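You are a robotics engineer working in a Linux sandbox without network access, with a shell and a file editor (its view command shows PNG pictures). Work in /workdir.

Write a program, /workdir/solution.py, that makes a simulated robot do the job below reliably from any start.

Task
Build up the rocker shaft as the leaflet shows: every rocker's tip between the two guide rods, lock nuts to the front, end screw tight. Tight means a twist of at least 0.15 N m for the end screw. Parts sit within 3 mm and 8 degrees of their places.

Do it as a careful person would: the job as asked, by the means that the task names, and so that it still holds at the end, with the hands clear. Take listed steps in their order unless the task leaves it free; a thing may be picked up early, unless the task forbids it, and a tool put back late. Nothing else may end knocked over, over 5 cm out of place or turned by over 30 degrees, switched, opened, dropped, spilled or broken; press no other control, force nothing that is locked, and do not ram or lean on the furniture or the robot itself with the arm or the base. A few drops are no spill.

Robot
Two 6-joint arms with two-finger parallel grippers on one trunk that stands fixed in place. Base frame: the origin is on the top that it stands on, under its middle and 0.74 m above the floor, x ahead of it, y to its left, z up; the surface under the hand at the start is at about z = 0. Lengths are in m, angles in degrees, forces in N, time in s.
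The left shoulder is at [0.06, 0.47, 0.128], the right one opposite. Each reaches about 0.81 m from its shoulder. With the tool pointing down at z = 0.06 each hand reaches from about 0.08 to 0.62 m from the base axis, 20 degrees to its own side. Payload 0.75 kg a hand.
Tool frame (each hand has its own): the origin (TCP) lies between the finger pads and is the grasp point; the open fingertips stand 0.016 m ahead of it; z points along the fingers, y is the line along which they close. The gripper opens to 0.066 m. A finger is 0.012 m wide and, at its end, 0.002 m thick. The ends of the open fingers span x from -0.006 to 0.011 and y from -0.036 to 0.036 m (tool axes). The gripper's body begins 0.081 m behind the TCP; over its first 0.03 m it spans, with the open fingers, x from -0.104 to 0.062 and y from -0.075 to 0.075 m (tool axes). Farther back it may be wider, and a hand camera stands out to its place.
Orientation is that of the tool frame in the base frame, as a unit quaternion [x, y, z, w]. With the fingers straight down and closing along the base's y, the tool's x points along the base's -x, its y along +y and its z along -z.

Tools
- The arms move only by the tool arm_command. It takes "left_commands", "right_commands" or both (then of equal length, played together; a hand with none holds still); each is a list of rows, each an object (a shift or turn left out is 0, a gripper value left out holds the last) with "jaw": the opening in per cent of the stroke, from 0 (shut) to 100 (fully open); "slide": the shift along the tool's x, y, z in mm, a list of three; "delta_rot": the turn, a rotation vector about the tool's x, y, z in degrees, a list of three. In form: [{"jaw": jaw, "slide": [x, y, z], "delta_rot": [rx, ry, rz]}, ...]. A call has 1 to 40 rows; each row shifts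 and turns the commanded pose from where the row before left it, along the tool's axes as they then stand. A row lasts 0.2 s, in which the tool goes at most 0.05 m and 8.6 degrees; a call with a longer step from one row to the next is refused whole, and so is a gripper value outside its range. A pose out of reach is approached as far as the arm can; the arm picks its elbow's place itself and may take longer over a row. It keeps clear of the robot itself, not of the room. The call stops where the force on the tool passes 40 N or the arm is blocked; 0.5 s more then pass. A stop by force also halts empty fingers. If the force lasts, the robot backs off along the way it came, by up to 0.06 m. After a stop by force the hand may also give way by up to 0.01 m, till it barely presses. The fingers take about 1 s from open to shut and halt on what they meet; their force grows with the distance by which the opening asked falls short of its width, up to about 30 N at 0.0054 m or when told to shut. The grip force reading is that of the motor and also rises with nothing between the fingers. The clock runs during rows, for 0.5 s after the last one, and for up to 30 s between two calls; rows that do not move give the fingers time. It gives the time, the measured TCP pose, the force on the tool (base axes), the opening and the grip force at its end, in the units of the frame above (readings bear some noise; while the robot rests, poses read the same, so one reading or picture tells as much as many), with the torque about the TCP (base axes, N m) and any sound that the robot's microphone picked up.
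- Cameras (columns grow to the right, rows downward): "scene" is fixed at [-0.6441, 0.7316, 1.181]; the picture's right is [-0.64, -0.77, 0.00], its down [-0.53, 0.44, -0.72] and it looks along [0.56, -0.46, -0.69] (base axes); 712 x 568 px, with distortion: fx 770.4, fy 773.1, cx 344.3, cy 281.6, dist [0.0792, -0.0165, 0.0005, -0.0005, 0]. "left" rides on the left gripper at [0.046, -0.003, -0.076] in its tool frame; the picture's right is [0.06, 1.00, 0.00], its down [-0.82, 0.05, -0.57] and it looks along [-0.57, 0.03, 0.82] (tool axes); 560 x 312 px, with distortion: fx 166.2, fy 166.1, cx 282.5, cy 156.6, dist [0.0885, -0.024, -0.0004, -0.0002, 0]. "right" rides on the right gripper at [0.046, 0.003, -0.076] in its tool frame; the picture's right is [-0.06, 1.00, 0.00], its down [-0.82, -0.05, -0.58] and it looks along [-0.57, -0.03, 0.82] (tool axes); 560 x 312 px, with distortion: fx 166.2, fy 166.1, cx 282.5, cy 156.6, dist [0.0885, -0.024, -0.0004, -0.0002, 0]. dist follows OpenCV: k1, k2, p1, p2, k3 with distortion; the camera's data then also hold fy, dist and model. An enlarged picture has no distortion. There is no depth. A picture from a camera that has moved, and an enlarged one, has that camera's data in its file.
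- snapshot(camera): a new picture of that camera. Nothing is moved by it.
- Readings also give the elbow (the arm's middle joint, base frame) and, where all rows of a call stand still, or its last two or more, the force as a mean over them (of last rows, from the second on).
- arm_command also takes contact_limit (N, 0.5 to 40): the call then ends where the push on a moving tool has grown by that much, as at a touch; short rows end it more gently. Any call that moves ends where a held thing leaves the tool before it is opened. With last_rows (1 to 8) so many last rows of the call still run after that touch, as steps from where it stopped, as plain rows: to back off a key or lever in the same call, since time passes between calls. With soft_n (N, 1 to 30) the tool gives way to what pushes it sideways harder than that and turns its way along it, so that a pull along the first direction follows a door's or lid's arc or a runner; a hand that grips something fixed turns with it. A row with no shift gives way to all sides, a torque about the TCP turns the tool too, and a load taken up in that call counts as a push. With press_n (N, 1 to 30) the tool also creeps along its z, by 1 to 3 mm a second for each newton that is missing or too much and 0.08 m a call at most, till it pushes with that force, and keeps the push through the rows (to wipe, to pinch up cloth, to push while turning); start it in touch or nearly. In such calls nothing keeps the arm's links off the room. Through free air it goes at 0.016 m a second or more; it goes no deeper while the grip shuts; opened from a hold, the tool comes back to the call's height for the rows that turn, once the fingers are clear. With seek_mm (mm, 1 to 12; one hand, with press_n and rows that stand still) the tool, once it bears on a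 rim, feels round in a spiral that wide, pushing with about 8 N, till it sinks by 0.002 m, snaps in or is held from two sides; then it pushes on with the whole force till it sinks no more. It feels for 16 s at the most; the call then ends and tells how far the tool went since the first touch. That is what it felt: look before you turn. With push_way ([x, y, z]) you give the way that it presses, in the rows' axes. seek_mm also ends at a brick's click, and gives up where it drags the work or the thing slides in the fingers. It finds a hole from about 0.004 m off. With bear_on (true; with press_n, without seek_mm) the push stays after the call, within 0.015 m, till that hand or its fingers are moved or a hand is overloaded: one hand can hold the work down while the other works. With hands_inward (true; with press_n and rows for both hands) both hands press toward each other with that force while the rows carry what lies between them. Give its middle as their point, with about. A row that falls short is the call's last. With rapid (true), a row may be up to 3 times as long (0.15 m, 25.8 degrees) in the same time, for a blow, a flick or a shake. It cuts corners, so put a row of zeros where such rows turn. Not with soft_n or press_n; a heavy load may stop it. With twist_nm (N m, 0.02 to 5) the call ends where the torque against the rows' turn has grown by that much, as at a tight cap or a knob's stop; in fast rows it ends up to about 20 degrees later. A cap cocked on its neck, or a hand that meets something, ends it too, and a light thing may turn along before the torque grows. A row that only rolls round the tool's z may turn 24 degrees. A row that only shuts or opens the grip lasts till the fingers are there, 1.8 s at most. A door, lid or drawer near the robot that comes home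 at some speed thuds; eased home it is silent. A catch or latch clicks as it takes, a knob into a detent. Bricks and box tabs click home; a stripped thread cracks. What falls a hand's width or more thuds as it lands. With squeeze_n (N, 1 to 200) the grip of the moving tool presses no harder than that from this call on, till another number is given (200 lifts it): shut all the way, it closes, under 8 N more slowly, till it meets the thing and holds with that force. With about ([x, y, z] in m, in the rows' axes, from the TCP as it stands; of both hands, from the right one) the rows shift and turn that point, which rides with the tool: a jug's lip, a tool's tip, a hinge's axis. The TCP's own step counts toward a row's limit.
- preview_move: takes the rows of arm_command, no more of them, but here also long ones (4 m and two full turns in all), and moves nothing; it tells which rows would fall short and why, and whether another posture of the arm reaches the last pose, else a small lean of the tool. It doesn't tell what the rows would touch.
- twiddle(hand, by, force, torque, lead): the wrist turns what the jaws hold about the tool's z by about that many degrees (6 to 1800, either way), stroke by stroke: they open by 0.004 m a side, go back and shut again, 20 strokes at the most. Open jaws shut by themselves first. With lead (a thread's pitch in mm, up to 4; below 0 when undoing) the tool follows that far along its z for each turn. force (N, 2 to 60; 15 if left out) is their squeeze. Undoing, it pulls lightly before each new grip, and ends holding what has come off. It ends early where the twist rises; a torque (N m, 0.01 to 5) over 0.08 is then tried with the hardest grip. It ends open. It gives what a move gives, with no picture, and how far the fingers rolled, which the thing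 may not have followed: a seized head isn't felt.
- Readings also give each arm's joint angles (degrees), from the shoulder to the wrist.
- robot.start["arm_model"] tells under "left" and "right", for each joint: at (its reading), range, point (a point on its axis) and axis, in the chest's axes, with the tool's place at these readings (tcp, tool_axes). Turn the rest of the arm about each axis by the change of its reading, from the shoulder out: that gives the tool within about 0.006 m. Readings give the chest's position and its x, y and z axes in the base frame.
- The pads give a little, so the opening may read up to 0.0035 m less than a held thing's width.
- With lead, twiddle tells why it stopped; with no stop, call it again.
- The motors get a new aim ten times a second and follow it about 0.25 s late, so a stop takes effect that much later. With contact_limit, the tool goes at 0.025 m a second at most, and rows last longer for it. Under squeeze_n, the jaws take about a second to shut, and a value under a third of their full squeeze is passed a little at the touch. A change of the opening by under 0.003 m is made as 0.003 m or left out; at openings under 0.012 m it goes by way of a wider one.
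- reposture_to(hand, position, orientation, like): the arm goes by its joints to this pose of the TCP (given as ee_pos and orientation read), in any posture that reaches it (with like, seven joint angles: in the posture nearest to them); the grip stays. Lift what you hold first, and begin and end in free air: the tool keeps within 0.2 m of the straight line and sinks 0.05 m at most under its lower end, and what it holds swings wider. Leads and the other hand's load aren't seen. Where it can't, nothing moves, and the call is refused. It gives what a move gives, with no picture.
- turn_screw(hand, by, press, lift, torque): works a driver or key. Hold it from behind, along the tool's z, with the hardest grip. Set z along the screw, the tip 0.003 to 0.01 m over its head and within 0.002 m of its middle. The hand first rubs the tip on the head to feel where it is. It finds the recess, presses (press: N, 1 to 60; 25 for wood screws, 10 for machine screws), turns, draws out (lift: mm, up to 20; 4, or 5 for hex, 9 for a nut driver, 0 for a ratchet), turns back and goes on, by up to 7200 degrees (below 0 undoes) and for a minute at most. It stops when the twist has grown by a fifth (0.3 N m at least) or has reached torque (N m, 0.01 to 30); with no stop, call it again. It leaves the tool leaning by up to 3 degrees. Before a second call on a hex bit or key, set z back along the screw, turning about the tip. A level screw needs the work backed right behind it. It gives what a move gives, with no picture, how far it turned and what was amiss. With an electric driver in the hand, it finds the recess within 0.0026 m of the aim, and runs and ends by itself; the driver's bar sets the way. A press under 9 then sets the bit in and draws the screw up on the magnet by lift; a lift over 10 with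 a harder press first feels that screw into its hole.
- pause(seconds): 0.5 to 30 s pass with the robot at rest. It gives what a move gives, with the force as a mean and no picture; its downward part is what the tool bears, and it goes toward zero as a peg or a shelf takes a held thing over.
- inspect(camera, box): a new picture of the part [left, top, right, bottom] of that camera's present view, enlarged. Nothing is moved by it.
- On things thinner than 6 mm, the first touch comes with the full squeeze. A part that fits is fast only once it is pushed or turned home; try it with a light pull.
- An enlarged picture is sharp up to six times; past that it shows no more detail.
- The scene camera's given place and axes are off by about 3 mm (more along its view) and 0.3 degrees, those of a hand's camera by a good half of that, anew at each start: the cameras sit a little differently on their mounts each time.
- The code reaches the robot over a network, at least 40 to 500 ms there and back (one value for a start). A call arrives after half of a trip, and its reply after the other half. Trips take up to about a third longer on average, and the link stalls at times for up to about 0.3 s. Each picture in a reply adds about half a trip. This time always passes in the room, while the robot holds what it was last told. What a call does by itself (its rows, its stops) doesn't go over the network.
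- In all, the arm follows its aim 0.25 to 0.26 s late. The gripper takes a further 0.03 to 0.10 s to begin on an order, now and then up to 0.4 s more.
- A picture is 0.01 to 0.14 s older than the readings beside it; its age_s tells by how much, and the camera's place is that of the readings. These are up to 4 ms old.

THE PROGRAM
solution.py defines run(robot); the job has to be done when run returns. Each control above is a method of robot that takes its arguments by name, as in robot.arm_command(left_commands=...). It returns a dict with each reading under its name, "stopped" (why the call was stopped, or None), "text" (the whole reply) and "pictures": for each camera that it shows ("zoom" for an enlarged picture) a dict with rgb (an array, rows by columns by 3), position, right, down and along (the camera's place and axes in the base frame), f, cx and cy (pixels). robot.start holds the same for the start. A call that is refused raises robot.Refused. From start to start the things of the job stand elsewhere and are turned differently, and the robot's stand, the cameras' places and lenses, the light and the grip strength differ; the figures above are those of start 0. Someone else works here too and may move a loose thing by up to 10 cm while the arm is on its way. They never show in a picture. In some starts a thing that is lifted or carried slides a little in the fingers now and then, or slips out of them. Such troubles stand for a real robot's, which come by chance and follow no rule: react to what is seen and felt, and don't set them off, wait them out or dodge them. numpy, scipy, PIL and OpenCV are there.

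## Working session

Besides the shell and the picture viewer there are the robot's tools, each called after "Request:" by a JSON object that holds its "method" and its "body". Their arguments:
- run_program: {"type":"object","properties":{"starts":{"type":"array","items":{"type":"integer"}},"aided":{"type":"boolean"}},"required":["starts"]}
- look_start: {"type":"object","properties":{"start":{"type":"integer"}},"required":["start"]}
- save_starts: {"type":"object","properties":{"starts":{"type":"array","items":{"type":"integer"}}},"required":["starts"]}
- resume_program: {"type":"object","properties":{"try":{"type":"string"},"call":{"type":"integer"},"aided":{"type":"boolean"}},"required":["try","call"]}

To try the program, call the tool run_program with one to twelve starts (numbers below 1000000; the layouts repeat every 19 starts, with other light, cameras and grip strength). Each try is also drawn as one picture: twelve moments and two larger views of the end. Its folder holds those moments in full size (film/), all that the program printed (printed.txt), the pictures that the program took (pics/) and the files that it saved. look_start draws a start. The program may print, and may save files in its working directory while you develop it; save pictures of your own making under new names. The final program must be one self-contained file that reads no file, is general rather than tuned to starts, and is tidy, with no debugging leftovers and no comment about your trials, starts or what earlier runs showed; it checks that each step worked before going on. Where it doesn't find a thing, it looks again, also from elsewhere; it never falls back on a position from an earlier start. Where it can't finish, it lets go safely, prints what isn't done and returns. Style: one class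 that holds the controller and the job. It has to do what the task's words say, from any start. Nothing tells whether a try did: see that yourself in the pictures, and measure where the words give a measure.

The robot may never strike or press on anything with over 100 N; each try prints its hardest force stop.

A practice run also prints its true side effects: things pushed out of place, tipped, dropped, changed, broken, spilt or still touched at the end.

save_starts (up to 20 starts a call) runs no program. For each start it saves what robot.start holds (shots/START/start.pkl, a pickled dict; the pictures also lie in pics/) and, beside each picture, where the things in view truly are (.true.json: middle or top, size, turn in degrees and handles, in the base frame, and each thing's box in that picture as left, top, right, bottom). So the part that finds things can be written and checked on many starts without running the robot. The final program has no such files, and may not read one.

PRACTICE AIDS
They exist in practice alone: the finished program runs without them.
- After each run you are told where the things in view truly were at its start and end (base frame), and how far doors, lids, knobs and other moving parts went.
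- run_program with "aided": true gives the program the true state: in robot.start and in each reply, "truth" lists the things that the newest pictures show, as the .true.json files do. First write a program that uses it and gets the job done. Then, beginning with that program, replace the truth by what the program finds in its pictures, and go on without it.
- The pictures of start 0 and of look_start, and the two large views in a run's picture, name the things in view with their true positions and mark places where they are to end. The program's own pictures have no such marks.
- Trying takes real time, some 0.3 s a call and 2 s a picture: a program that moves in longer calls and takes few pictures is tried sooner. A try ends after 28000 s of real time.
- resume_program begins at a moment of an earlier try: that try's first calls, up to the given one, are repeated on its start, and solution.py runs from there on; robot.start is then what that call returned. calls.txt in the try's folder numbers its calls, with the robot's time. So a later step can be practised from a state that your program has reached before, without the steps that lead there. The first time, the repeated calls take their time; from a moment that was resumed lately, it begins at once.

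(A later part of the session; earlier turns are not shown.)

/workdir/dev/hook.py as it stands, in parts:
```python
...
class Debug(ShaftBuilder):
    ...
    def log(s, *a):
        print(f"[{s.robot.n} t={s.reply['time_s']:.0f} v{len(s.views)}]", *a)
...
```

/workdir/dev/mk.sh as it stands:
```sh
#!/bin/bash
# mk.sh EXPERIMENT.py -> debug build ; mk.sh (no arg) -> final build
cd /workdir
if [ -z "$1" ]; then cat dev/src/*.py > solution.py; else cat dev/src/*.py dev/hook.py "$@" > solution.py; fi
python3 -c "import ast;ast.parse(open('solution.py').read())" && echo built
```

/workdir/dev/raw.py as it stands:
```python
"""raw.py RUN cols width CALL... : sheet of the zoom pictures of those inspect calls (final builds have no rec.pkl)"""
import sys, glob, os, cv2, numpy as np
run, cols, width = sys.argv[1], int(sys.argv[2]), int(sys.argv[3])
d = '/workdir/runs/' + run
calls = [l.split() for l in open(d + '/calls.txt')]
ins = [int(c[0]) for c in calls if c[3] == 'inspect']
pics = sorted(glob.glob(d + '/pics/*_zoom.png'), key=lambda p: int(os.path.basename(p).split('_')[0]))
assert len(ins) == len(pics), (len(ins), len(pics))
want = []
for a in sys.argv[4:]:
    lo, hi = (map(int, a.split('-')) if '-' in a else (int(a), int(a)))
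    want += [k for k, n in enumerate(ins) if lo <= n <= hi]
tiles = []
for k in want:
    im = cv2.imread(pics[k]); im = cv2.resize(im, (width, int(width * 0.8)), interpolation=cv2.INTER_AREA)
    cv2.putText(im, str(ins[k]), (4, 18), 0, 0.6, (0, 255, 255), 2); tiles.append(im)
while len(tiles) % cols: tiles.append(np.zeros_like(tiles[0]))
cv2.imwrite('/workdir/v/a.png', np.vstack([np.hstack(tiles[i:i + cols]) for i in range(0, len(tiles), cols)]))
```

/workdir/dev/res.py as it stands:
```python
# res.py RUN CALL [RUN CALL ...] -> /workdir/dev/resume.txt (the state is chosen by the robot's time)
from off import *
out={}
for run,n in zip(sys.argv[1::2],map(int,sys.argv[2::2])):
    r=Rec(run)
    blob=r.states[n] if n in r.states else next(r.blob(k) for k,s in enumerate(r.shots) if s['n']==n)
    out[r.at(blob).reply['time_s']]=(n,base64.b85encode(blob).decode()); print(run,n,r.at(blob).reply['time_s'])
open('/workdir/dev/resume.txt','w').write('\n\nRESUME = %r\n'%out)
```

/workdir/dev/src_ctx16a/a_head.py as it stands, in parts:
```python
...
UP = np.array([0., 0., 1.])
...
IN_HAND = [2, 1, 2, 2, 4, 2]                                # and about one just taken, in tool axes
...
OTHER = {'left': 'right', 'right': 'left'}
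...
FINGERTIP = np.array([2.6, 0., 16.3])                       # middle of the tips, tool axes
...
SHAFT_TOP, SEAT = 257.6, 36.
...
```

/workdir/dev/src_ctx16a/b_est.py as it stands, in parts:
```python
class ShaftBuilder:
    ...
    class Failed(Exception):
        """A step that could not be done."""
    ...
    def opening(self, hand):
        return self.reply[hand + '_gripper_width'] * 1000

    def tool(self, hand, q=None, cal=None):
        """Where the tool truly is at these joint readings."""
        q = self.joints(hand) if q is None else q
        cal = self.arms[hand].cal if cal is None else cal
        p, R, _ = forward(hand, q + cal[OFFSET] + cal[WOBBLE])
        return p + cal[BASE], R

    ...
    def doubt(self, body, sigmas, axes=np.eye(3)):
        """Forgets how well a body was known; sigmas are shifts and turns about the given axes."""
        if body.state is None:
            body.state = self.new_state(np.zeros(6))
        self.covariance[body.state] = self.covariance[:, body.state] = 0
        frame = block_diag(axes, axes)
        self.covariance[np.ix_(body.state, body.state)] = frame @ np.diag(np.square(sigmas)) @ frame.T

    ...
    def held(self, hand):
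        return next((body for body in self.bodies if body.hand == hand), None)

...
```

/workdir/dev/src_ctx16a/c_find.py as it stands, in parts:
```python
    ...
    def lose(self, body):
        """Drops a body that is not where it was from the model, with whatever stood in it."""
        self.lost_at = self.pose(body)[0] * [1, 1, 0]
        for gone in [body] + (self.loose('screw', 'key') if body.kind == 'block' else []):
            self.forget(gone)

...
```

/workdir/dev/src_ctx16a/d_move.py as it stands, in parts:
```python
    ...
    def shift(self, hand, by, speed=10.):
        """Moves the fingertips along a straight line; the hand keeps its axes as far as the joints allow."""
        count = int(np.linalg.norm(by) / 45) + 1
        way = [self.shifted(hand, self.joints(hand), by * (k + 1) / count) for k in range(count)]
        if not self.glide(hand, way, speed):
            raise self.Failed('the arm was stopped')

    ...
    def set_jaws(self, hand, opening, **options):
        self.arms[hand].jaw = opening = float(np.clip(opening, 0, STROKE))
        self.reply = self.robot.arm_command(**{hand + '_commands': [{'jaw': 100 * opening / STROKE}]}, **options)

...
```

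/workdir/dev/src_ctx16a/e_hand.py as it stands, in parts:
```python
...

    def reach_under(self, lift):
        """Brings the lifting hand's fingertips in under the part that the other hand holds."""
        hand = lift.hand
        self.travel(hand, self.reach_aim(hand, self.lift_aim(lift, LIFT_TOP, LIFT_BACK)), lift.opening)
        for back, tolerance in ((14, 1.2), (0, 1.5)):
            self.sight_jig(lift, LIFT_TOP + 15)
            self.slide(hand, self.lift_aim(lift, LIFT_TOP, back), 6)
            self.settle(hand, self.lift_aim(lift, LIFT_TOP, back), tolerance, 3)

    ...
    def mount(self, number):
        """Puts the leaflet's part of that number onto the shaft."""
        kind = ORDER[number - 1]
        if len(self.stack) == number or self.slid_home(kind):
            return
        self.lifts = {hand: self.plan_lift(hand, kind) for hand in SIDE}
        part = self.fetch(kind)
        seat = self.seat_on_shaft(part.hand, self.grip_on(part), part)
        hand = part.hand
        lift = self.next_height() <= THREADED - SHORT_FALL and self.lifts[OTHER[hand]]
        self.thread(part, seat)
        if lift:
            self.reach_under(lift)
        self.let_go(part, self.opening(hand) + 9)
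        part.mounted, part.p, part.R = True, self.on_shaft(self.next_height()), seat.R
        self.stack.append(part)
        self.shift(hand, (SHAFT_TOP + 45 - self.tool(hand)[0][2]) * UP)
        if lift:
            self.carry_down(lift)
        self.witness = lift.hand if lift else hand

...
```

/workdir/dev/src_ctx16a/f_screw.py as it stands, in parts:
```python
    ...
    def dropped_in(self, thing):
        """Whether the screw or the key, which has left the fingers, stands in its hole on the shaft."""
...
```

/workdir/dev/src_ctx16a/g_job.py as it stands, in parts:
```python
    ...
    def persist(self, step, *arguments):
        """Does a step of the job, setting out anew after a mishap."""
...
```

View /workdir/runs/056_start330/film.png

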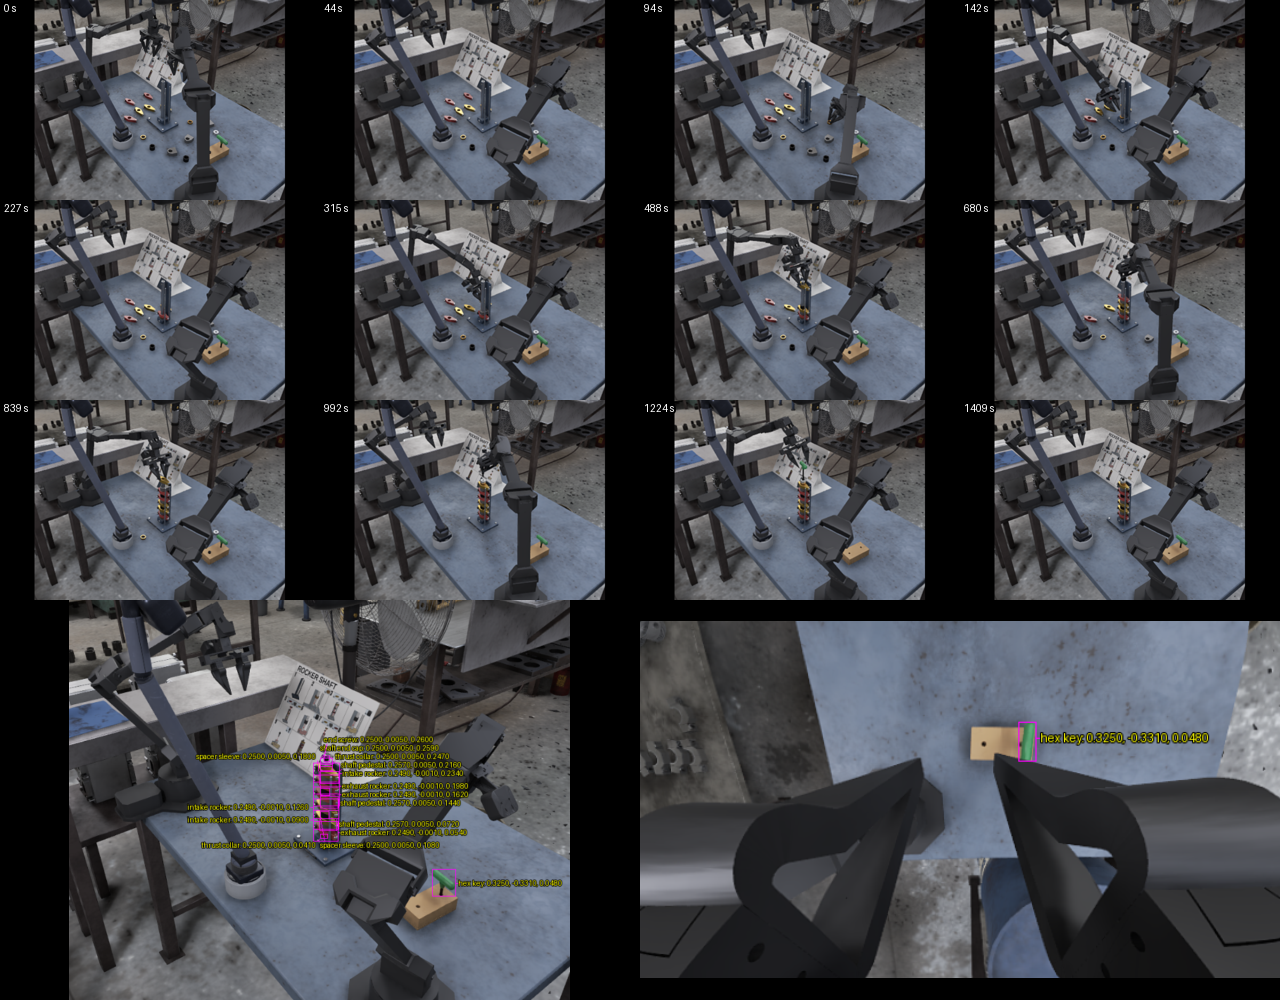

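```bash
cd /workdir; sed -n 126,182p runs/056_start330/calls.txt | tr '\n' ';'; python3 dev/raw.py 056_start330 4 320 128-182
```

```text
126 225.6 s arm_command;127 226.6 s reposture_to;128 230.7 s arm_command;129 230.9 s inspect;130 231.6 s inspect;131 233.4 s arm_command;132 233.6 s inspect;133 235.3 s arm_command;134 237.2 s arm_command;135 239.3 s arm_command;136 239.5 s inspect;137 244.5 s arm_command;138 244.8 s inspect;139 246.4 s arm_command;140 246.6 s inspect;141 248.0 s arm_command;142 248.2 s inspect;143 250.1 s arm_command;144 251.1 s arm_command;145 252.6 s arm_command;146 254.1 s arm_command;147 256.6 s arm_command;148 257.5 s arm_command;149 258.4 s reposture_to;150 261.8 s arm_command;151 262.7 s arm_command;152 263.9 s reposture_to;153 265.6 s arm_command;154 267.0 s reposture_to;155 268.7 s arm_command;156 269.6 s arm_command;157 270.5 s reposture_to;158 274.0 s arm_command;159 274.9 s arm_command;160 275.1 s inspect;161 276.7 s reposture_to;162 278.3 s arm_command;163 279.6 s reposture_to;164 281.2 s arm_command;165 282.1 s arm_command;166 283.1 s reposture_to;167 286.8 s arm_command;168 287.7 s arm_command;169 289.4 s arm_command;170 290.4 s reposture_to;171 293.9 s arm_command;172 294.2 s inspect;173 299.1 s arm_command;174 300.9 s arm_command;175 301.9 s reposture_to;176 306.2 s arm_command;177 306.4 s inspect;178 307.0 s inspect;179 308.8 s arm_command;180 308.9 s inspect;181 310.7 s arm_command;182 311.8 s arm_command;
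```

View /workdir/v/a.png

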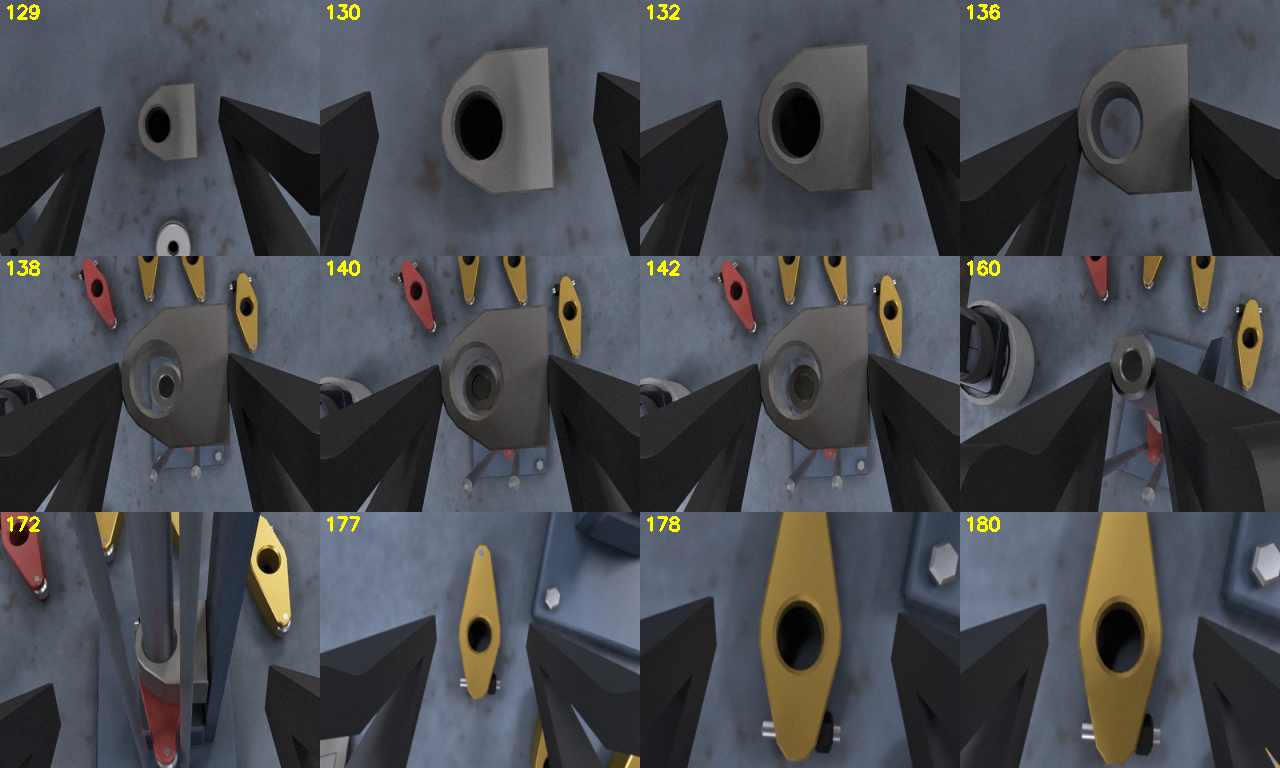

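```bash
cd /workdir/dev; grep -n "still_holds\|dropped_in\|lost_at\|def grip_on\|SHAFT_R\|^SHAFT\|^FINGERTIP\|^HOVER\|^THREADED\|^LIGHT" src/*.py; sed -n '/def lose/,/^$/p;/def grip_on/,/^$/p;/def dropped_in/,/^$/p;/def see_held/,/^$/p' src/*.py; sed -n '/def grips/,/def /p' src/e_hand.py; sed -n 20,75p src/a_head.py
```

```text
src/a_head.py:49:LIGHT_GRIP = 5.                                             # N; lets a part find its own way
src/a_head.py:51:HOVER = 40.                                                 # how high a hand waits over a place
src/a_head.py:54:FINGERTIP = np.array([2.6, 0., 16.3])                       # middle of the tips, tool axes
src/a_head.py:57:THREADED = 224.                                             # as low as a hand can hold a part on the shaft
src/a_head.py:216:SHAFT_TOP, SEAT = 257.6, 36.
src/b_est.py:14:        self.lost_at = None
src/c_find.py:191:        self.lost_at = self.pose(body)[0] * [1, 1, 0]
src/c_find.py:360:        spot, self.lost_at = self.lost_at, None
src/e_hand.py:37:    def grip_on(self, part):
src/e_hand.py:533:        if self.lost_at is None or np.linalg.norm((self.lost_at - self.jig.p)[:2]) > 25:
src/e_hand.py:540:            self.lost_at = None
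src/f_screw.py:99:    def dropped_in(self, thing):
src/g_job.py:13:    def still_holds(self, hand):
src/g_job.py:22:            if not self.dropped_in(thing):
src/g_job.py:32:        for hand in filter(self.still_holds, SIDE):
src/g_job.py:38:            if self.still_holds(hand):
    def lose(self, body):
        """Drops a body that is not where it was from the model, with whatever stood in it."""
        self.lost_at = self.pose(body)[0] * [1, 1, 0]
        for gone in [body] + (self.loose('screw', 'key') if body.kind == 'block' else []):
            self.forget(gone)

    def grip_on(self, part):
        """The grip on a held part as it truly is."""
        return Record(p=-part.p @ part.R, R=part.R.T, width=self.opening(part.hand))

    def see_held(self, part, landmarks=()):
        """Measures how a part sits in the fingers."""
        view = self.close_up(part.hand, part)
        if part.kind == 'key':
            for reach, rolls in ((8, [0]), (1, range(-14, 15)), (4, [0])):
                self.follow_slip(view, part, reach, rolls)
        if not self.sees(view, part, landmarks):
            raise self.Failed(f'the {part.kind} is not where the hand took it')

    def dropped_in(self, thing):
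        """Whether the screw or the key, which has left the fingers, stands in its hole on the shaft."""
        hand, p = thing.hand, self.pose(thing)[0]
        if thing.kind in ORDER or np.linalg.norm((p - self.jig.p)[:2]) > 10 or not self.the('screw'):
            return False
        z = SCREW_DROPPED if thing.kind == 'screw' else self.the('screw').p[2] + SCREW_HEAD - 5
        self.leave_standing(thing, self.on_shaft(z), 36)
        return self.sees(self.close_up(hand, thing), thing)

    def grips(part, leans):
        """The tool's poses in the part's frame. A part that is upside down is best taken from far aside."""
        options, rest = [], part.lies or STANDING[part.kind]
        best_lean = 60 if part.toppled and not part.lies else 30
        for (point, heading, width, cost, *side_lean), lean in product(rest.grips, leans):
            R, slant = rest.R.T @ leaning(heading, lean, *side_lean), np.sin(np.radians(lean))
            point = np.r_[point[:2], max(point[2], 2.4 + 3.7 * abs(slant) - rest.height)] @ rest.R
            grip = Record(p=point - R @ (FINGERTIP - [3 * slant, 0, 0]), R=R, point=point, width=width,
                          cost=cost + (abs(lean) - best_lean) ** 2 / 100 + 2 * (lean < 0))
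            handle_in_the_way, tip_unseen = R[2, 2] < -0.72, above_view(-grip.p @ R)
            if part.kind != 'key' or not (handle_in_the_way if part.lies else tip_unseen):
                options.append(grip)
        return options

    @staticmethod
    def hooks(part, tip, leans):
ORDER = ['collar', 'exhaust', 'pedestal', 'intake', 'sleeve', 'intake', 'pedestal', 'exhaust',
         'sleeve', 'exhaust', 'pedestal', 'intake', 'collar', 'cap']
ROCKERS = ('exhaust', 'intake')
ROUND = ('collar', 'sleeve', 'cap', 'screw')
UP = np.array([0., 0., 1.])
TABLE = np.array([[-200., -520.], [600., 520.]])            # where things are looked for
ON_TABLE = [10, 10, 0.05, 0.02, 0.02, 15]                   # doubt about a thing that stands there
IN_HAND = [2, 1, 2, 2, 4, 2]                                # and about one just taken, in tool axes
SLIP = [0.15, 0.05, 0.15, 0.5, 0.8, 0.3]                    # how far it may move there unseen
PLAIN_MATCH, FALLEN_MATCH, SURE_MATCH = 0.55, 0.62, 0.66    # scores to know a thing again, after a fall, and anew
BELIEVABLE = 3.                                             # standard deviations that a picture may correct an arm
SURVEY_LINES = (220, 110, 330, 170)                         # x of the lines from which the hands look
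TILES = [(188, 100, 378, 206), (110, 5, 300, 111), (265, 5, 455, 111)]  # what the open fingers leave free

# Arm: a shoulder, an elbow and a spherical wrist. SIDE is the sign of a shoulder's y.
SIDE = {'left': 1, 'right': -1}
OTHER = {'left': 'right', 'right': 'left'}
SHOULDER = np.array([60., 470., 128.])
UPPER_ARM, ARM_KINK = np.hypot(300, 60), np.degrees(np.arctan2(60, 300))
FOREARM, WRIST_TO_TCP = 300., 199.74
TOOL_AXES = np.array([[0., 0, 1], [0, 1, 0], [-1, 0, 0]])
JOINT_MIN = np.array([-58., -100, 28, -170, 8, -172])
JOINT_MAX = np.array([76.2, 66, 172, 170, 123, 172])
GUARD_RADIUS, GUARD_TOP = 112., 94.                         # the robot keeps a hand so far from its arm's foot
SAG = np.array([0, 0.13, 0.115, 0.45, 0.38, 0])             # how far a joint gives to its load
PLAY = np.array([0.3, 0.07, 0.2, 0.12, 0.15, 0.25])         # friction's dead band, each way
PLAY_BY_LOAD = np.array([0, 0.075, 0.07, 0, 0, 0])
STEP_SCATTER = np.array([0.08, 0.08, 0.1, 0.2, 0.18, 0.2])  # of a joint's step, from stick-slip
STROKE = 66.
LIGHT_GRIP = 5.                                             # N; lets a part find its own way
STROKE_ANGLE = 160.                                         # of one twirl of the screw
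HOVER = 40.                                                 # how high a hand waits over a place
SQUARELY = np.array([1, 1, 1, 1, 1, 0.5])                   # weights of a pose's error in mm and degrees
CENTRED = np.array([1, 1, 0.3, 0.5, 0.5, 0.3])
FINGERTIP = np.array([2.6, 0., 16.3])                       # middle of the tips, tool axes
TIP_CORNER = np.array([7.8, 0., 16.5])                      # and their corner on the camera's side
CAMERA = np.array([46., 0., -76.])
THREADED = 224.                                             # as low as a hand can hold a part on the shaft
SHORT_FALL = 60.                                            # a part may slide so far down the shaft by itself
LIFT_TOP, LIFT_BACK = 197., 35.                             # where the other hand takes over, and its way in
TIGHT = 0.6                                                 # N m at the wrist, 0.15 of which is its friction
DETOUR = 12.                                                # the cost of setting a part down for a better grip
AWKWARD = 19.                                               # at this cost a part is rather drawn nearer first
ATTEMPTS = 10

# An arm's calibration, and how little is known of it at first.
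OFFSET, BASE, MOUNT_TURN, MOUNT_SHIFT, WOBBLE = (slice(0, 6), slice(6, 9), slice(9, 12),
                                                 slice(12, 15), slice(15, 21))
WOBBLE_SIGMA = np.array([0.05, 0.07, 0.07, 0.15, 0.15, 0.15])
ARM_SIGMA = np.r_[1, 1, 1, 2.5, 2.5, 2.5, [7] * 3, [0.25] * 3, [1.2] * 3, WOBBLE_SIGMA]


def turn(axis, angle):
    """Rotation about the x, y or z axis (0, 1, 2)."""
    c, s = np.cos(np.radians(angle)), np.sin(np.radians(angle))
    i, j = (axis + 1) % 3, (axis + 2) % 3
```

```bash
cd /workdir/dev; sed -n 205,262p src/a_head.py; sed -n '/^STANDING/,/^}/p' src/a_head.py | head -40; sed -n '/def leave_standing/,/^$/p' src/f_screw.py; sed -n 345,374p src/c_find.py
```

```text
    """rims are (radius, z) of circles about the z axis; the fine ones show only from close by."""
    return Record(height=height, solids=solids, rims=list(rims), fine_rims=list(fine_rims),
                  corners=np.concatenate([solid.corners for solid in solids]))


def bored(outline, height, *extras):
    return shape(height, [prism(outline, 0.3, height - 0.3, bore=BORE), *extras], [(BORE, height - CHAMFER)],
                 [(BORE + CHAMFER, height), (BORE, CHAMFER)])


BORE, CHAMFER = 9.15, 1.4
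SHAFT_TOP, SEAT = 257.6, 36.
CAP_SEAT, CAP_TOP, SCREW_DROPPED = 253.6, 264.6, 272.1
SCREW_HEAD, SCREW_LENGTH, SCREW_PITCH = 8., 18., 1.25
IN_BLOCK = {'screw': np.array([0., -70., 36.]), 'key': np.array([0., 0., 6.])}
HANDLE = np.array([0., 0., 76.])                            # the middle of the key's T-handle
LEAFLET = np.array([(-210., -97, 0), (210, -97, 0), (210, 38, 265), (-210, 38, 265)])
LEAFLET_BLANK = list(product((0.04, 0.26, 0.52, 0.62, 0.95), (0.08, 0.24, 0.45, 0.75)))     # shares of its sides
LEAFLET_PANEL = list(product((0.73, 0.8, 0.86), (0.09, 0.25)))
ROCKER = bored(mirrored([(44.5, 2), (40, 6), (3.6, 15.25), (-3, 15.25), (-28.5, 7.6), (-33.2, 3)]), 16,
               prism(rectangle(-29, -20, -17, 15), 3, 13, plain=False))
SHAPES = {
    'exhaust': ROCKER,
    'intake': ROCKER,
    'pedestal': bored(mirrored([(28, 19), (4, 19), (-9.3, 11.1), (-12.6, 7.25), (-14.3, 2.5)])[:, ::-1], 20),
    'sleeve': bored(circle(12.9), 20),
    'collar': bored(circle(13.95), 10),
    'cap': shape(11, [prism(circle(13.95), 0.5, 10.5, bore=4.3)], [(4.3, 10.2)]),
    'screw': shape(SCREW_HEAD, [prism(circle(6.5), 0, 7.6), prism(circle(4), -17.4, 0)]),
    'key': shape(84, [prism(polygon(6, 6), 0, 55), hull(level(circle(4.5), 55), level(circle(6.3), 68)),
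                      hull(*[np.roll(level(polygon(width, 8, 22.5), x), 1, 1) + HANDLE
                             for width, x in ((9, -32), (16, -27.5), (16, 27.5), (9, 32))])]),
    # The block's origin lies under the key's hole.
    'block': shape(36, [prism(rectangle(-30, 30, -95, 25), 0, 35.5)], [], [(4.75, 36)]),
    # The leaflet's stand has a margin all round, as only the scene camera measures it.
    'leaflet': shape(275, [hull(level(rectangle(-230, 230, -110, 110), 0), level(rectangle(-230, 230, 28, 55), 275))]),
    # The jig's x points from the shaft to the fence; the rods stand at -y.
    'jig': shape(SHAFT_TOP, [
        hull(level(circle(9), SEAT), level(circle(9), SHAFT_TOP - 1.5), level(circle(7.5), SHAFT_TOP), bore=4.),
        prism(rectangle(-54, 54, -68.9, 68.9), 0, 10),
        prism(rectangle(-20, 29, -20, 20), 10, SEAT, plain=False),
        hull(level(rectangle(29.2, 37.2, -20, 20), 10), level(rectangle(29.2, 37.2, -20, 20), 230.5),
             level(rectangle(33, 37.2, -20, 20), 237.5)),
        *[hull(level(circle(2.9, x, -35.9, 12), 10), level(circle(2.9, x, -35.9, 12), 237.5), [(x, -35.9, 240.5)])
          for x in (-13.5, 13.5)],
        *[prism(circle(4.6, x, y, 12), 10, 14) for x in (-44.3, 44.3) for y in (-59.4, 59.4)]],
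        [(4., SHAFT_TOP - 0.8)], [(7.5, SHAFT_TOP)]),
    'trunk': shape(700, [prism(circle(52), 0, 72), prism(rectangle(-45, 40, -40, 40), 72, 135),
                         hull(level(circle(30), 100), level(circle(30, -160), 560)),
                         *[prism(circle(105, 60, y, 8), 0, 30) for y in (-470, 470)],
                         *[prism(circle(70, 60, y, 8), 30, 130) for y in (-470, 470)]]),
}
TINTS = {'exhaust': 'red', 'intake': 'yellow', 'collar': 'yellow', 'sleeve': 'dark', 'screw': 'dark',
         'pedestal': 'grey', 'cap': 'grey', 'key': 'green'}

# Ways to grip a part: the point between the fingertips, the hand's heading, the width, a cost
# and, for the key, a lean to the side.
FLANK = 15                                                  # the slant of a rocker's sides
STANDING = {kind: Record(R=np.eye(3), height=0., grips=grips) for kind, grips in GRIPS.items()}
LYING = {kind: [lying(kind, *way) for way in ways] for kind, ways in {
    **{kind: [(turn(0, angle), ((0, 0, 8), 0, 16)) for angle in (90, -90)] for kind in ROCKERS},
    'pedestal': [(turn(1, 90), ((0, 6.8, 10), 0, 42.5)), (turn(1, 90) @ turn(2, -90), ((0, 12, 10), 0, 38))],
    'sleeve': [(turn(1, 90), ((0, 0, 10), 0, 26))],
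    'collar': [(turn(1, 90), ((0, 0, 5), 0, 28))],
    'cap': [(turn(1, 90), ((0, 0, 5.5), 0, 28))],
    'screw': [(turn(1, angle), ((0, 0, 4.5), 0, 13)) for angle in (80, 180)],
    'key': [(turn(1, angle) @ turn(2, 90), ((0, 0, 38), 0, 6), *[(HANDLE + [x, 0, 0], 90, 16) for x in (-19, 19)])
            for angle in (86, 180)] + [(turn(1, 67), (HANDLE, 0, 16))],
}.items()}
    def leave_standing(self, thing, p, opening):
        """Lets go of the screw or the key, which then stands at p in its hole."""
        self.let_go(thing, opening)
        thing.p, thing.R, thing.lies, thing.toppled = p, turn(2, yaw_of(thing.R)), None, False
        thing.mounted = p[2] > SHAFT_TOP
        self.doubt(thing, [1, 1, 1.5, 2, 2, 5])

        if q is not None:
            self.travel(hand, q, None if self.held(hand) else STROKE)
            for box in TILES:
                self.update(self.photograph(hand, box))

    def survey(self, x):
        """Both hands look the table over from high up, each from its own side."""
        for hand in SIDE:
            self.take_turn(hand)
            for y in (80, 220, 360):
                p = np.array([x, SIDE[hand] * y, 330.])
                self.look_over(hand, self.reach(hand, p, leaning(-SIDE[hand] * 90, 22)))

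    def search(self, what, found):
        """Looks round where a thing was lost, and then everywhere, till found() gives something."""
        spot, self.lost_at = self.lost_at, None
        for aside in () if spot is None else (70, -50):
            hand = 'left' if spot[1] > 0 else 'right'
            if self.missing():
                self.take_turn(hand)
                self.look_over(hand, self.pose_above(hand, spot + [0, SIDE[hand] * aside, 400]))
        for x in (*SURVEY_LINES, None):
            result = found()
            if result:
                return result
            if x:
                self.survey(x)
            if spot is not None:                            # it may have been knocked over
                self.fallen.update(kind for kind in self.missing() if kind in ORDER)
        raise self.Failed(f'{what} was not found')
```

```bash
cd /workdir/dev; cat ed.py | head -30; sed -n '/^GRIPS/,/^}/p' src/a_head.py; python3 - <<'EOF'
import re
def sub(path, a, b):
    s = open(path).read(); assert s.count(a) == 1, (path, a, s.count(a)); open(path, 'w').write(s.replace(a, b))
sub('src/g_job.py', '''    def still_holds(self, hand):
        """Tightens a hand's grip; if the fingers meet nothing, notes that their load has fallen."""
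        thing = self.held(hand)
        if thing:
            self.set_jaws(hand, 0, squeeze_n=200)
            if self.opening(hand) > 2:
                self.doubt(thing, IN_HAND)
                return True
            self.fallen.add(thing.kind)
            if not self.dropped_in(thing):
                self.lose(thing)
        return False
''', '''    def grips_shaft(self, hand):
        """Whether a hand's fingers have shut on the bare shaft, which is thinner than any part on it."""
        p, R = self.tool(hand)
        tips = p + R @ FINGERTIP
        return tips[2] < SHAFT_TOP and np.linalg.norm((tips - self.jig.p)[:2]) < 15 and self.opening(hand) < 19.5

    def still_holds(self, hand):
        """Tightens a hand's grip; if the fingers meet nothing or only the shaft, notes that their load has fallen."""
        thing = self.held(hand)
        if thing:
            self.set_jaws(hand, 0, squeeze_n=200)
            bare_shaft = self.grips_shaft(hand)
            if self.opening(hand) > 2 and not bare_shaft:
                self.doubt(thing, IN_HAND)
                return True
            self.fallen.add(thing.kind)
            if not self.dropped_in(thing):
                self.lose(thing)
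            if bare_shaft:
                self.set_jaws(hand, 38)
                self.rise_off_shaft(hand)
        return False
''')
sub('src/e_hand.py', '''        self.shift(hand, (SHAFT_TOP + 45 - self.tool(hand)[0][2]) * UP)
        if lift:
''', '''        self.rise_off_shaft(hand)
        if lift:
''')
sub('src/e_hand.py', '''    def reach_under(self, lift):
''', '''    def rise_off_shaft(self, hand):
        self.shift(hand, (SHAFT_TOP + 45 - self.tool(hand)[0][2]) * UP)

    def reach_under(self, lift):
''')
EOF
awk 'length>120' src/*.py; for s in 312 313 315; do echo $s; grep "MARK mount [234]$" ../runs/053_start$s/printed.txt; done
```

```text
def sub(path, old, new, count=1):
    path = '/workdir/dev/' + path
    s = open(path).read()
    assert s.count(old) >= 1, (path, old)
    if count == 1: assert s.count(old) == 1, (path, old, s.count(old))
    open(path, 'w').write(s.replace(old, new))
def between(path, start, end, new):
    path = '/workdir/dev/' + path
    s = open(path).read()
    assert s.count(start) == 1, (path, start, s.count(start))
    a = s.index(start); b = s.index(end, a + len(start)) if end else len(s)
    open(path, 'w').write(s[:a] + new + s[b:])
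GRIPS = {
    'exhaust': ROCKER_GRIPS,
    'intake': ROCKER_GRIPS,
    'key': [(HANDLE + 4 * leaning(heading, 0, side)[:, 2] + 16 * bool(side) * turn(2, heading)[:, 0],
             heading, 22.6 if side else 16, 8 * bool(side), side) for heading in (0, 180) for side in (0, 45, -45)],
    'pedestal': [((0, 6.8, 10), heading, 42.5, 0) for heading in (0, 180)]
                + [((0, 14, 10), heading, 38, 1) for heading in (90, 270)]
                + [((5.4 * sign, 8, 10), ahead - 34 * sign, 48, 3) for ahead in (0, 180) for sign in (1, -1)],
    **{kind: [((0, 0, z), heading, width, 0) for heading in range(0, 360, 15)]
       for kind, z, width in (('collar', 4, 28), ('cap', 4.5, 28), ('sleeve', 10, 26), ('screw', 4.5, 13))},
}
312
[79 t=138 v34] MARK mount 2
[120 t=204 v46] MARK mount 3
[157 t=262 v57] MARK mount 4
313
[76 t=165 v34] MARK mount 2
[113 t=239 v45] MARK mount 3
[151 t=313 v56] MARK mount 4
315
[83 t=128 v35] MARK mount 2
[151 t=228 v54] MARK mount 3
[208 t=306 v72] MARK mount 4
```

```bash
cd /workdir/dev; grep -n -A4 "^ROCKER_GRIPS" src/a_head.py; cat > e21.py <<'EOF'


def main(b):
    b.reply = b.robot._robot.start
    number = len(b.stack) + 1
    def fumble(s, lift):
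        del Debug.reach_under
        hand = OTHER[lift.hand]
        s.set_jaws(hand, s.opening(hand) + 9)
        s.robot.pause(seconds=1)
        s.reply = {**s.reply, 'stopped': 'the held thing left the tool'}
        raise s.Failed('test: let fall')
    Debug.reach_under = fumble
    for step in [(b.mount, number), (b.check_seat,), (b.clear_hands,)]:
        b.persist(*step)
    b.log('DONE')
EOF
python3 res.py 053_start312 120 053_start313 76; cd ..; dev/mk.sh dev/resume.txt dev/e21.py
```

```text
263:ROCKER_GRIPS = [((-back, back * sign, 8), ahead + skew * sign, width, cost) for ahead in (0, 180) for sign in (1, -1)
264-                for skew, back, width, cost in ((0, 0, 30.5, 0), (FLANK, 0, 31, 2), (30, 1, 36, 6), (45, 2, 46, 24))
265-                if skew or sign > 0]
266-GRIPS = {
267-    'exhaust': ROCKER_GRIPS,
053_start312 120 204.3
053_start313 76 165.3
built
```

Request:
{"method": "resume_program", "body": {"try": "053_start312", "call": 120, "aided": true}}

```text
start 312: the program ran to its end; ended at 281 s after 44 calls; force stops 0; side effects: none; picture: runs/057_start312/film.png
truly, at the start (base frame, m): thrust collar middle [0.098, -0.053, 0.005], turned -98.0 degrees; exhaust rocker middle [0.025, 0.186, 0.008], turned -122.0 degrees; shaft pedestal middle [0.054, -0.144, 0.01], turned -107.0 degrees; intake rocker middle [0.12, 0.154, 0.008], turned -122.0 degrees; spacer sleeve middle [0.233, -0.133, 0.01], turned -63.0 degrees; intake rocker middle [0.227, 0.184, 0.008], turned -90.0 degrees; shaft pedestal middle [0.335, -0.065, 0.01], turned -56.0 degrees; exhaust rocker middle [0.093, 0.296, 0.008], turned -88.0 degrees; spacer sleeve middle [0.33, -0.125, 0.01], turned -113.0 degrees; exhaust rocker middle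 [0.181, 0.33, 0.008], turned -120.0 degrees; shaft pedestal middle [0.425, -0.026, 0.01], turned -125.0 degrees; intake rocker middle [0.283, 0.222, 0.008], turned -100.0 degrees; thrust collar middle [0.326, 0.017, 0.005], turned -94.0 degrees; shaft end cap middle [0.231, -0.208, 0.006], turned -70.0 degrees; end screw middle [0.086, -0.277, 0.031], turned -115.0 degrees; leaflet middle [0.449, 0.325, 0.133], turned -98.0 degrees
truly, at the end (base frame, m): exhaust rocker middle [0.025, 0.186, 0.008], turned -122.0 degrees; shaft pedestal middle [0.054, -0.144, 0.01], turned -107.0 degrees; intake rocker middle [0.12, 0.154, 0.008], turned -122.0 degrees; spacer sleeve middle [0.233, -0.133, 0.01], turned -63.0 degrees; intake rocker middle [0.227, 0.184, 0.008], turned -90.0 degrees; shaft pedestal middle [0.207, 0.055, 0.072], turned -91.0 degrees; exhaust rocker middle [0.093, 0.296, 0.008], turned -88.0 degrees; spacer sleeve middle [0.33, -0.125, 0.01], turned -113.0 degrees; exhaust rocker middle [0.199, 0.049, 0.054], turned -85.0 degrees; shaft pedestal middle [0.425, -0.026, 0.01], turned -125.0 degrees; intake rocker middle [0.283, 0.222, 0.008], turned -100.0 degrees; thrust collar middle [0.326, 0.017, 0.005], turned -94.0 degrees; shaft end cap middle [0.231, -0.208, 0.006], turned -70.0 degrees; end screw middle [0.086, -0.277, 0.031], turned -115.0 degrees; hex key middle [0.15, -0.306, 0.048], turned -115.0 degrees; leaflet middle [0.449, 0.325, 0.133], turned -98.0 degrees
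4.1 err [ 0.07  0.51  1.03 -0.12  0.06  0.49] F=[5.8, 13.9, 4.8] T=[-0.17, 0.01, -0.04] w=42.3 g=7.6
   [147 arm_command]  heard: thud
[147 t=243 v7]  jaws 51.3 F=[4.3, 8.7, 0.8] T=[-0.12, -0.04, 0.04] w=51.3 g=0.0
[148 t=243 v7] MISHAP test: let fall ['mount', 'fumble']
[149 t=246 v7]  jaws 0 F=[0.5, 6.4, -0.5] T=[-0.34, 0.13, 0.23] w=18.0 g=31.1
[149 t=246 v7] LOSE pedestal [192.06  57.04 233.82]
[150 t=248 v7]  jaws 38 F=[-0.8, -1.2, -4.7] T=[0.11, 0.01, -0.04] w=38.0 g=0.0
Trying again: test: let fall
[153 t=257 v7]  jaws 66.0 F=[-1.9, 0.3, -2.3] T=[0.06, -0.14, 0.02] w=66.1 g=0.1
[156 t=262 v8]  track pedestal ok p [199.02  56.79  60.92] axis [0.03 0.03] yaw -89.1 agree 0.64   jig [198.87  56.49]
[158 t=268 v8]  jaws 66.0 F=[-2.1, 0.6, -0.8] T=[-0.03, -0.02, 0.01] w=65.8 g=0.1
[161 t=274 v9]  track pedestal ok p [198.75  56.45  60.03] axis [-0.04 -0.  ] yaw -89.8 agree 0.94   jig [198.94  56.71]
[161 t=274 v9] MARK check_seat 
[161 t=274 v9] MARK clear_hands 
[164 t=281 v9] DONE
```

Request:
{"method": "resume_program", "body": {"try": "053_start313", "call": 76, "aided": true}}

```text
start 313: the program ran to its end; ended at 243 s after 37 calls; force stops 0; side effects: none; picture: runs/058_start313/film.png
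truly, at the start (base frame, m): thrust collar middle [0.083, -0.021, 0.005], turned -63.0 degrees; exhaust rocker middle [0.102, 0.169, 0.008], turned -97.0 degrees; shaft pedestal middle [0.104, -0.113, 0.01], turned -82.0 degrees; intake rocker middle [0.135, 0.067, 0.008], turned -114.0 degrees; spacer sleeve middle [0.204, -0.217, 0.01], turned -91.0 degrees; intake rocker middle [0.194, 0.187, 0.008], turned -76.0 degrees; shaft pedestal middle [0.341, -0.131, 0.01], turned -75.0 degrees; exhaust rocker middle [0.242, 0.294, 0.008], turned -97.0 degrees; spacer sleeve middle [0.386, -0.194, 0.01], turned -105.0 degrees; exhaust rocker middle [0.259, 0.191, 0.008], turned -94.0 degrees; shaft pedestal middle [0.441, -0.112, 0.01], turned -91.0 degrees; intake rocker middle [0.391, 0.042, 0.008], turned -105.0 degrees; thrust collar middle [0.359, -0.062, 0.005], turned -123.0 degrees; shaft end cap middle [0.388, -0.252, 0.006], turned -76.0 degrees; end screw middle [0.27, -0.364, 0.031], turned -61.0 degrees; hex key middle [0.331, -0.33, 0.048], turned -61.0 degrees
truly, at the end (base frame, m): thrust collar middle [0.083, -0.021, 0.005], turned -63.0 degrees; exhaust rocker middle [0.102, 0.169, 0.008], turned -97.0 degrees; shaft pedestal middle [0.104, -0.113, 0.01], turned -82.0 degrees; intake rocker middle [0.135, 0.067, 0.008], turned -114.0 degrees; spacer sleeve middle [0.204, -0.217, 0.01], turned -91.0 degrees; intake rocker middle [0.194, 0.187, 0.008], turned -76.0 degrees; shaft pedestal middle [0.341, -0.131, 0.01], turned -75.0 degrees; exhaust rocker middle [0.242, 0.294, 0.008], turned -97.0 degrees; spacer sleeve middle [0.386, -0.194, 0.01], turned -105.0 degrees; exhaust rocker middle [0.249, -0.001, 0.054], turned -92.0 degrees; shaft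 pedestal middle [0.441, -0.112, 0.01], turned -91.0 degrees; intake rocker middle [0.391, 0.042, 0.008], turned -105.0 degrees; thrust collar middle [0.25, 0.005, 0.041], turned 151.0 degrees; shaft end cap middle [0.388, -0.252, 0.006], turned -76.0 degrees; end screw middle [0.27, -0.364, 0.031], turned -61.0 degrees; hex key middle [0.331, -0.33, 0.048], turned -61.0 degrees
.22] F=[4.0, -9.5, 5.4] T=[0.15, 0.21, 0.07] w=30.8 g=4.9
[99 t=210 v7]  nudge z 226.9 err [-0.33  0.06  0.2  -0.07  0.21 -0.63] F=[5.1, -13.2, 4.2] T=[0.15, 0.08, 0.09] w=30.8 g=6.2
[100 t=212 v7]  nudge z 224.0 err [-0.34 -0.05 -0.69  0.1   0.2  -0.64] F=[5.4, -13.2, 4.3] T=[0.2, 0.05, 0.07] w=30.8 g=4.8
   [101 arm_command]  heard: thud
[101 t=213 v7]  jaws 39.8 F=[3.0, -8.7, 1.4] T=[-0.13, 0.07, 0.12] w=40.0 g=0.0
[102 t=213 v7] MISHAP test: let fall ['mount', 'fumble']
[103 t=217 v7]  jaws 0 F=[4.9, -11.8, 2.4] T=[0.34, 0.02, 0.12] w=17.8 g=24.4
[103 t=217 v7] LOSE exhaust [245.47   5.35 225.02]
[104 t=218 v7]  jaws 38 F=[3.3, -7.9, 2.0] T=[0.11, 0.09, -0.1] w=37.8 g=0.0
Trying again: test: let fall
[107 t=227 v7]  jaws 66.0 F=[0.9, -1.3, 1.8] T=[0.05, -0.02, 0.15] w=65.9 g=0.1
[110 t=233 v8]  track exhaust ok p [245.34   5.06  44.25] axis [ 0.01 -0.  ] yaw -90.7 agree 0.80   jig [245.38   5.8 ]
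[110 t=233 v8] MARK check_seat 
[110 t=233 v8] MARK clear_hands 
[113 t=242 v8] DONE
```

```bash
cd /workdir; for r in runs/057_* runs/058_*; do echo == $r; grep -v '^$' $r/printed.txt | cut -c1-200 | grep -A22 MISHAP | head -30; done
```

```text
== runs/057_start312
[148 t=243 v7] MISHAP test: let fall ['mount', 'fumble']
[149 t=246 v7]  jaws 0 F=[0.5, 6.4, -0.5] T=[-0.34, 0.13, 0.23] w=18.0 g=31.1
[149 t=246 v7] LOSE pedestal [192.06  57.04 233.82]
[150 t=248 v7]  jaws 38 F=[-0.8, -1.2, -4.7] T=[0.11, 0.01, -0.04] w=38.0 g=0.0
Trying again: test: let fall
[153 t=257 v7]  jaws 66.0 F=[-1.9, 0.3, -2.3] T=[0.06, -0.14, 0.02] w=66.1 g=0.1
[156 t=262 v8]  track pedestal ok p [199.02  56.79  60.92] axis [0.03 0.03] yaw -89.1 agree 0.64   jig [198.87  56.49]
[158 t=268 v8]  jaws 66.0 F=[-2.1, 0.6, -0.8] T=[-0.03, -0.02, 0.01] w=65.8 g=0.1
[161 t=274 v9]  track pedestal ok p [198.75  56.45  60.03] axis [-0.04 -0.  ] yaw -89.8 agree 0.94   jig [198.94  56.71]
[161 t=274 v9] MARK check_seat 
[161 t=274 v9] MARK clear_hands 
[164 t=281 v9] DONE
== runs/058_start313
[102 t=213 v7] MISHAP test: let fall ['mount', 'fumble']
[103 t=217 v7]  jaws 0 F=[4.9, -11.8, 2.4] T=[0.34, 0.02, 0.12] w=17.8 g=24.4
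[103 t=217 v7] LOSE exhaust [245.47   5.35 225.02]
[104 t=218 v7]  jaws 38 F=[3.3, -7.9, 2.0] T=[0.11, 0.09, -0.1] w=37.8 g=0.0
Trying again: test: let fall
[107 t=227 v7]  jaws 66.0 F=[0.9, -1.3, 1.8] T=[0.05, -0.02, 0.15] w=65.9 g=0.1
[110 t=233 v8]  track exhaust ok p [245.34   5.06  44.25] axis [ 0.01 -0.  ] yaw -90.7 agree 0.80   jig [245.38   5.8 ]
[110 t=233 v8] MARK check_seat 
[110 t=233 v8] MARK clear_hands 
[113 t=242 v8] DONE
```

```bash
cd /workdir/dev; cp -r src src_ctx16b; timeout 560 python3 mock.py 5 2>&1 | tail -3; cd ..; dev/mk.sh; cp solution.py dev/solution_059.py; diff dev/solution_056.py solution.py; grep -n "open(\|pickle\|truth\|Debug" solution.py
```

```text
   raked intake [78.2  96.03  0.  ] [191.43 161.4    0.  ] 
The rocker shaft is built up and its end screw is tight.
   t 1178 calls 476 pics 179 get_bearings:48/1 mount:768/14 check_seat:6/0 set_screw:41/1 run_screw_down:132/0 set_key:46/1 tighten:70/1 put_key_back:62/1 clear_hands:6/0
built
1864a1865,1867
>     def rise_off_shaft(self, hand):
>         self.shift(hand, (SHAFT_TOP + 45 - self.tool(hand)[0][2]) * UP)
> 
1951c1954
<         self.shift(hand, (SHAFT_TOP + 45 - self.tool(hand)[0][2]) * UP)
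---
>         self.rise_off_shaft(hand)
2309a2313,2318
>     def grips_shaft(self, hand):
>         """Whether a hand's fingers have shut on the bare shaft, which is thinner than any part on it."""
>         p, R = self.tool(hand)
>         tips = p + R @ FINGERTIP
>         return tips[2] < SHAFT_TOP and np.linalg.norm((tips - self.jig.p)[:2]) < 15 and self.opening(hand) < 19.5
> 
2311c2320
<         """Tightens a hand's grip; if the fingers meet nothing, notes that their load has fallen."""
---
>         """Tightens a hand's grip; if the fingers meet nothing or only the shaft, notes that their load has fallen."""
2315c2324,2325
<             if self.opening(hand) > 2:
---
>             bare_shaft = self.grips_shaft(hand)
>             if self.opening(hand) > 2 and not bare_shaft:
2320a2331,2333
>             if bare_shaft:
>                 self.set_jaws(hand, 38)
>                 self.rise_off_shaft(hand)
```

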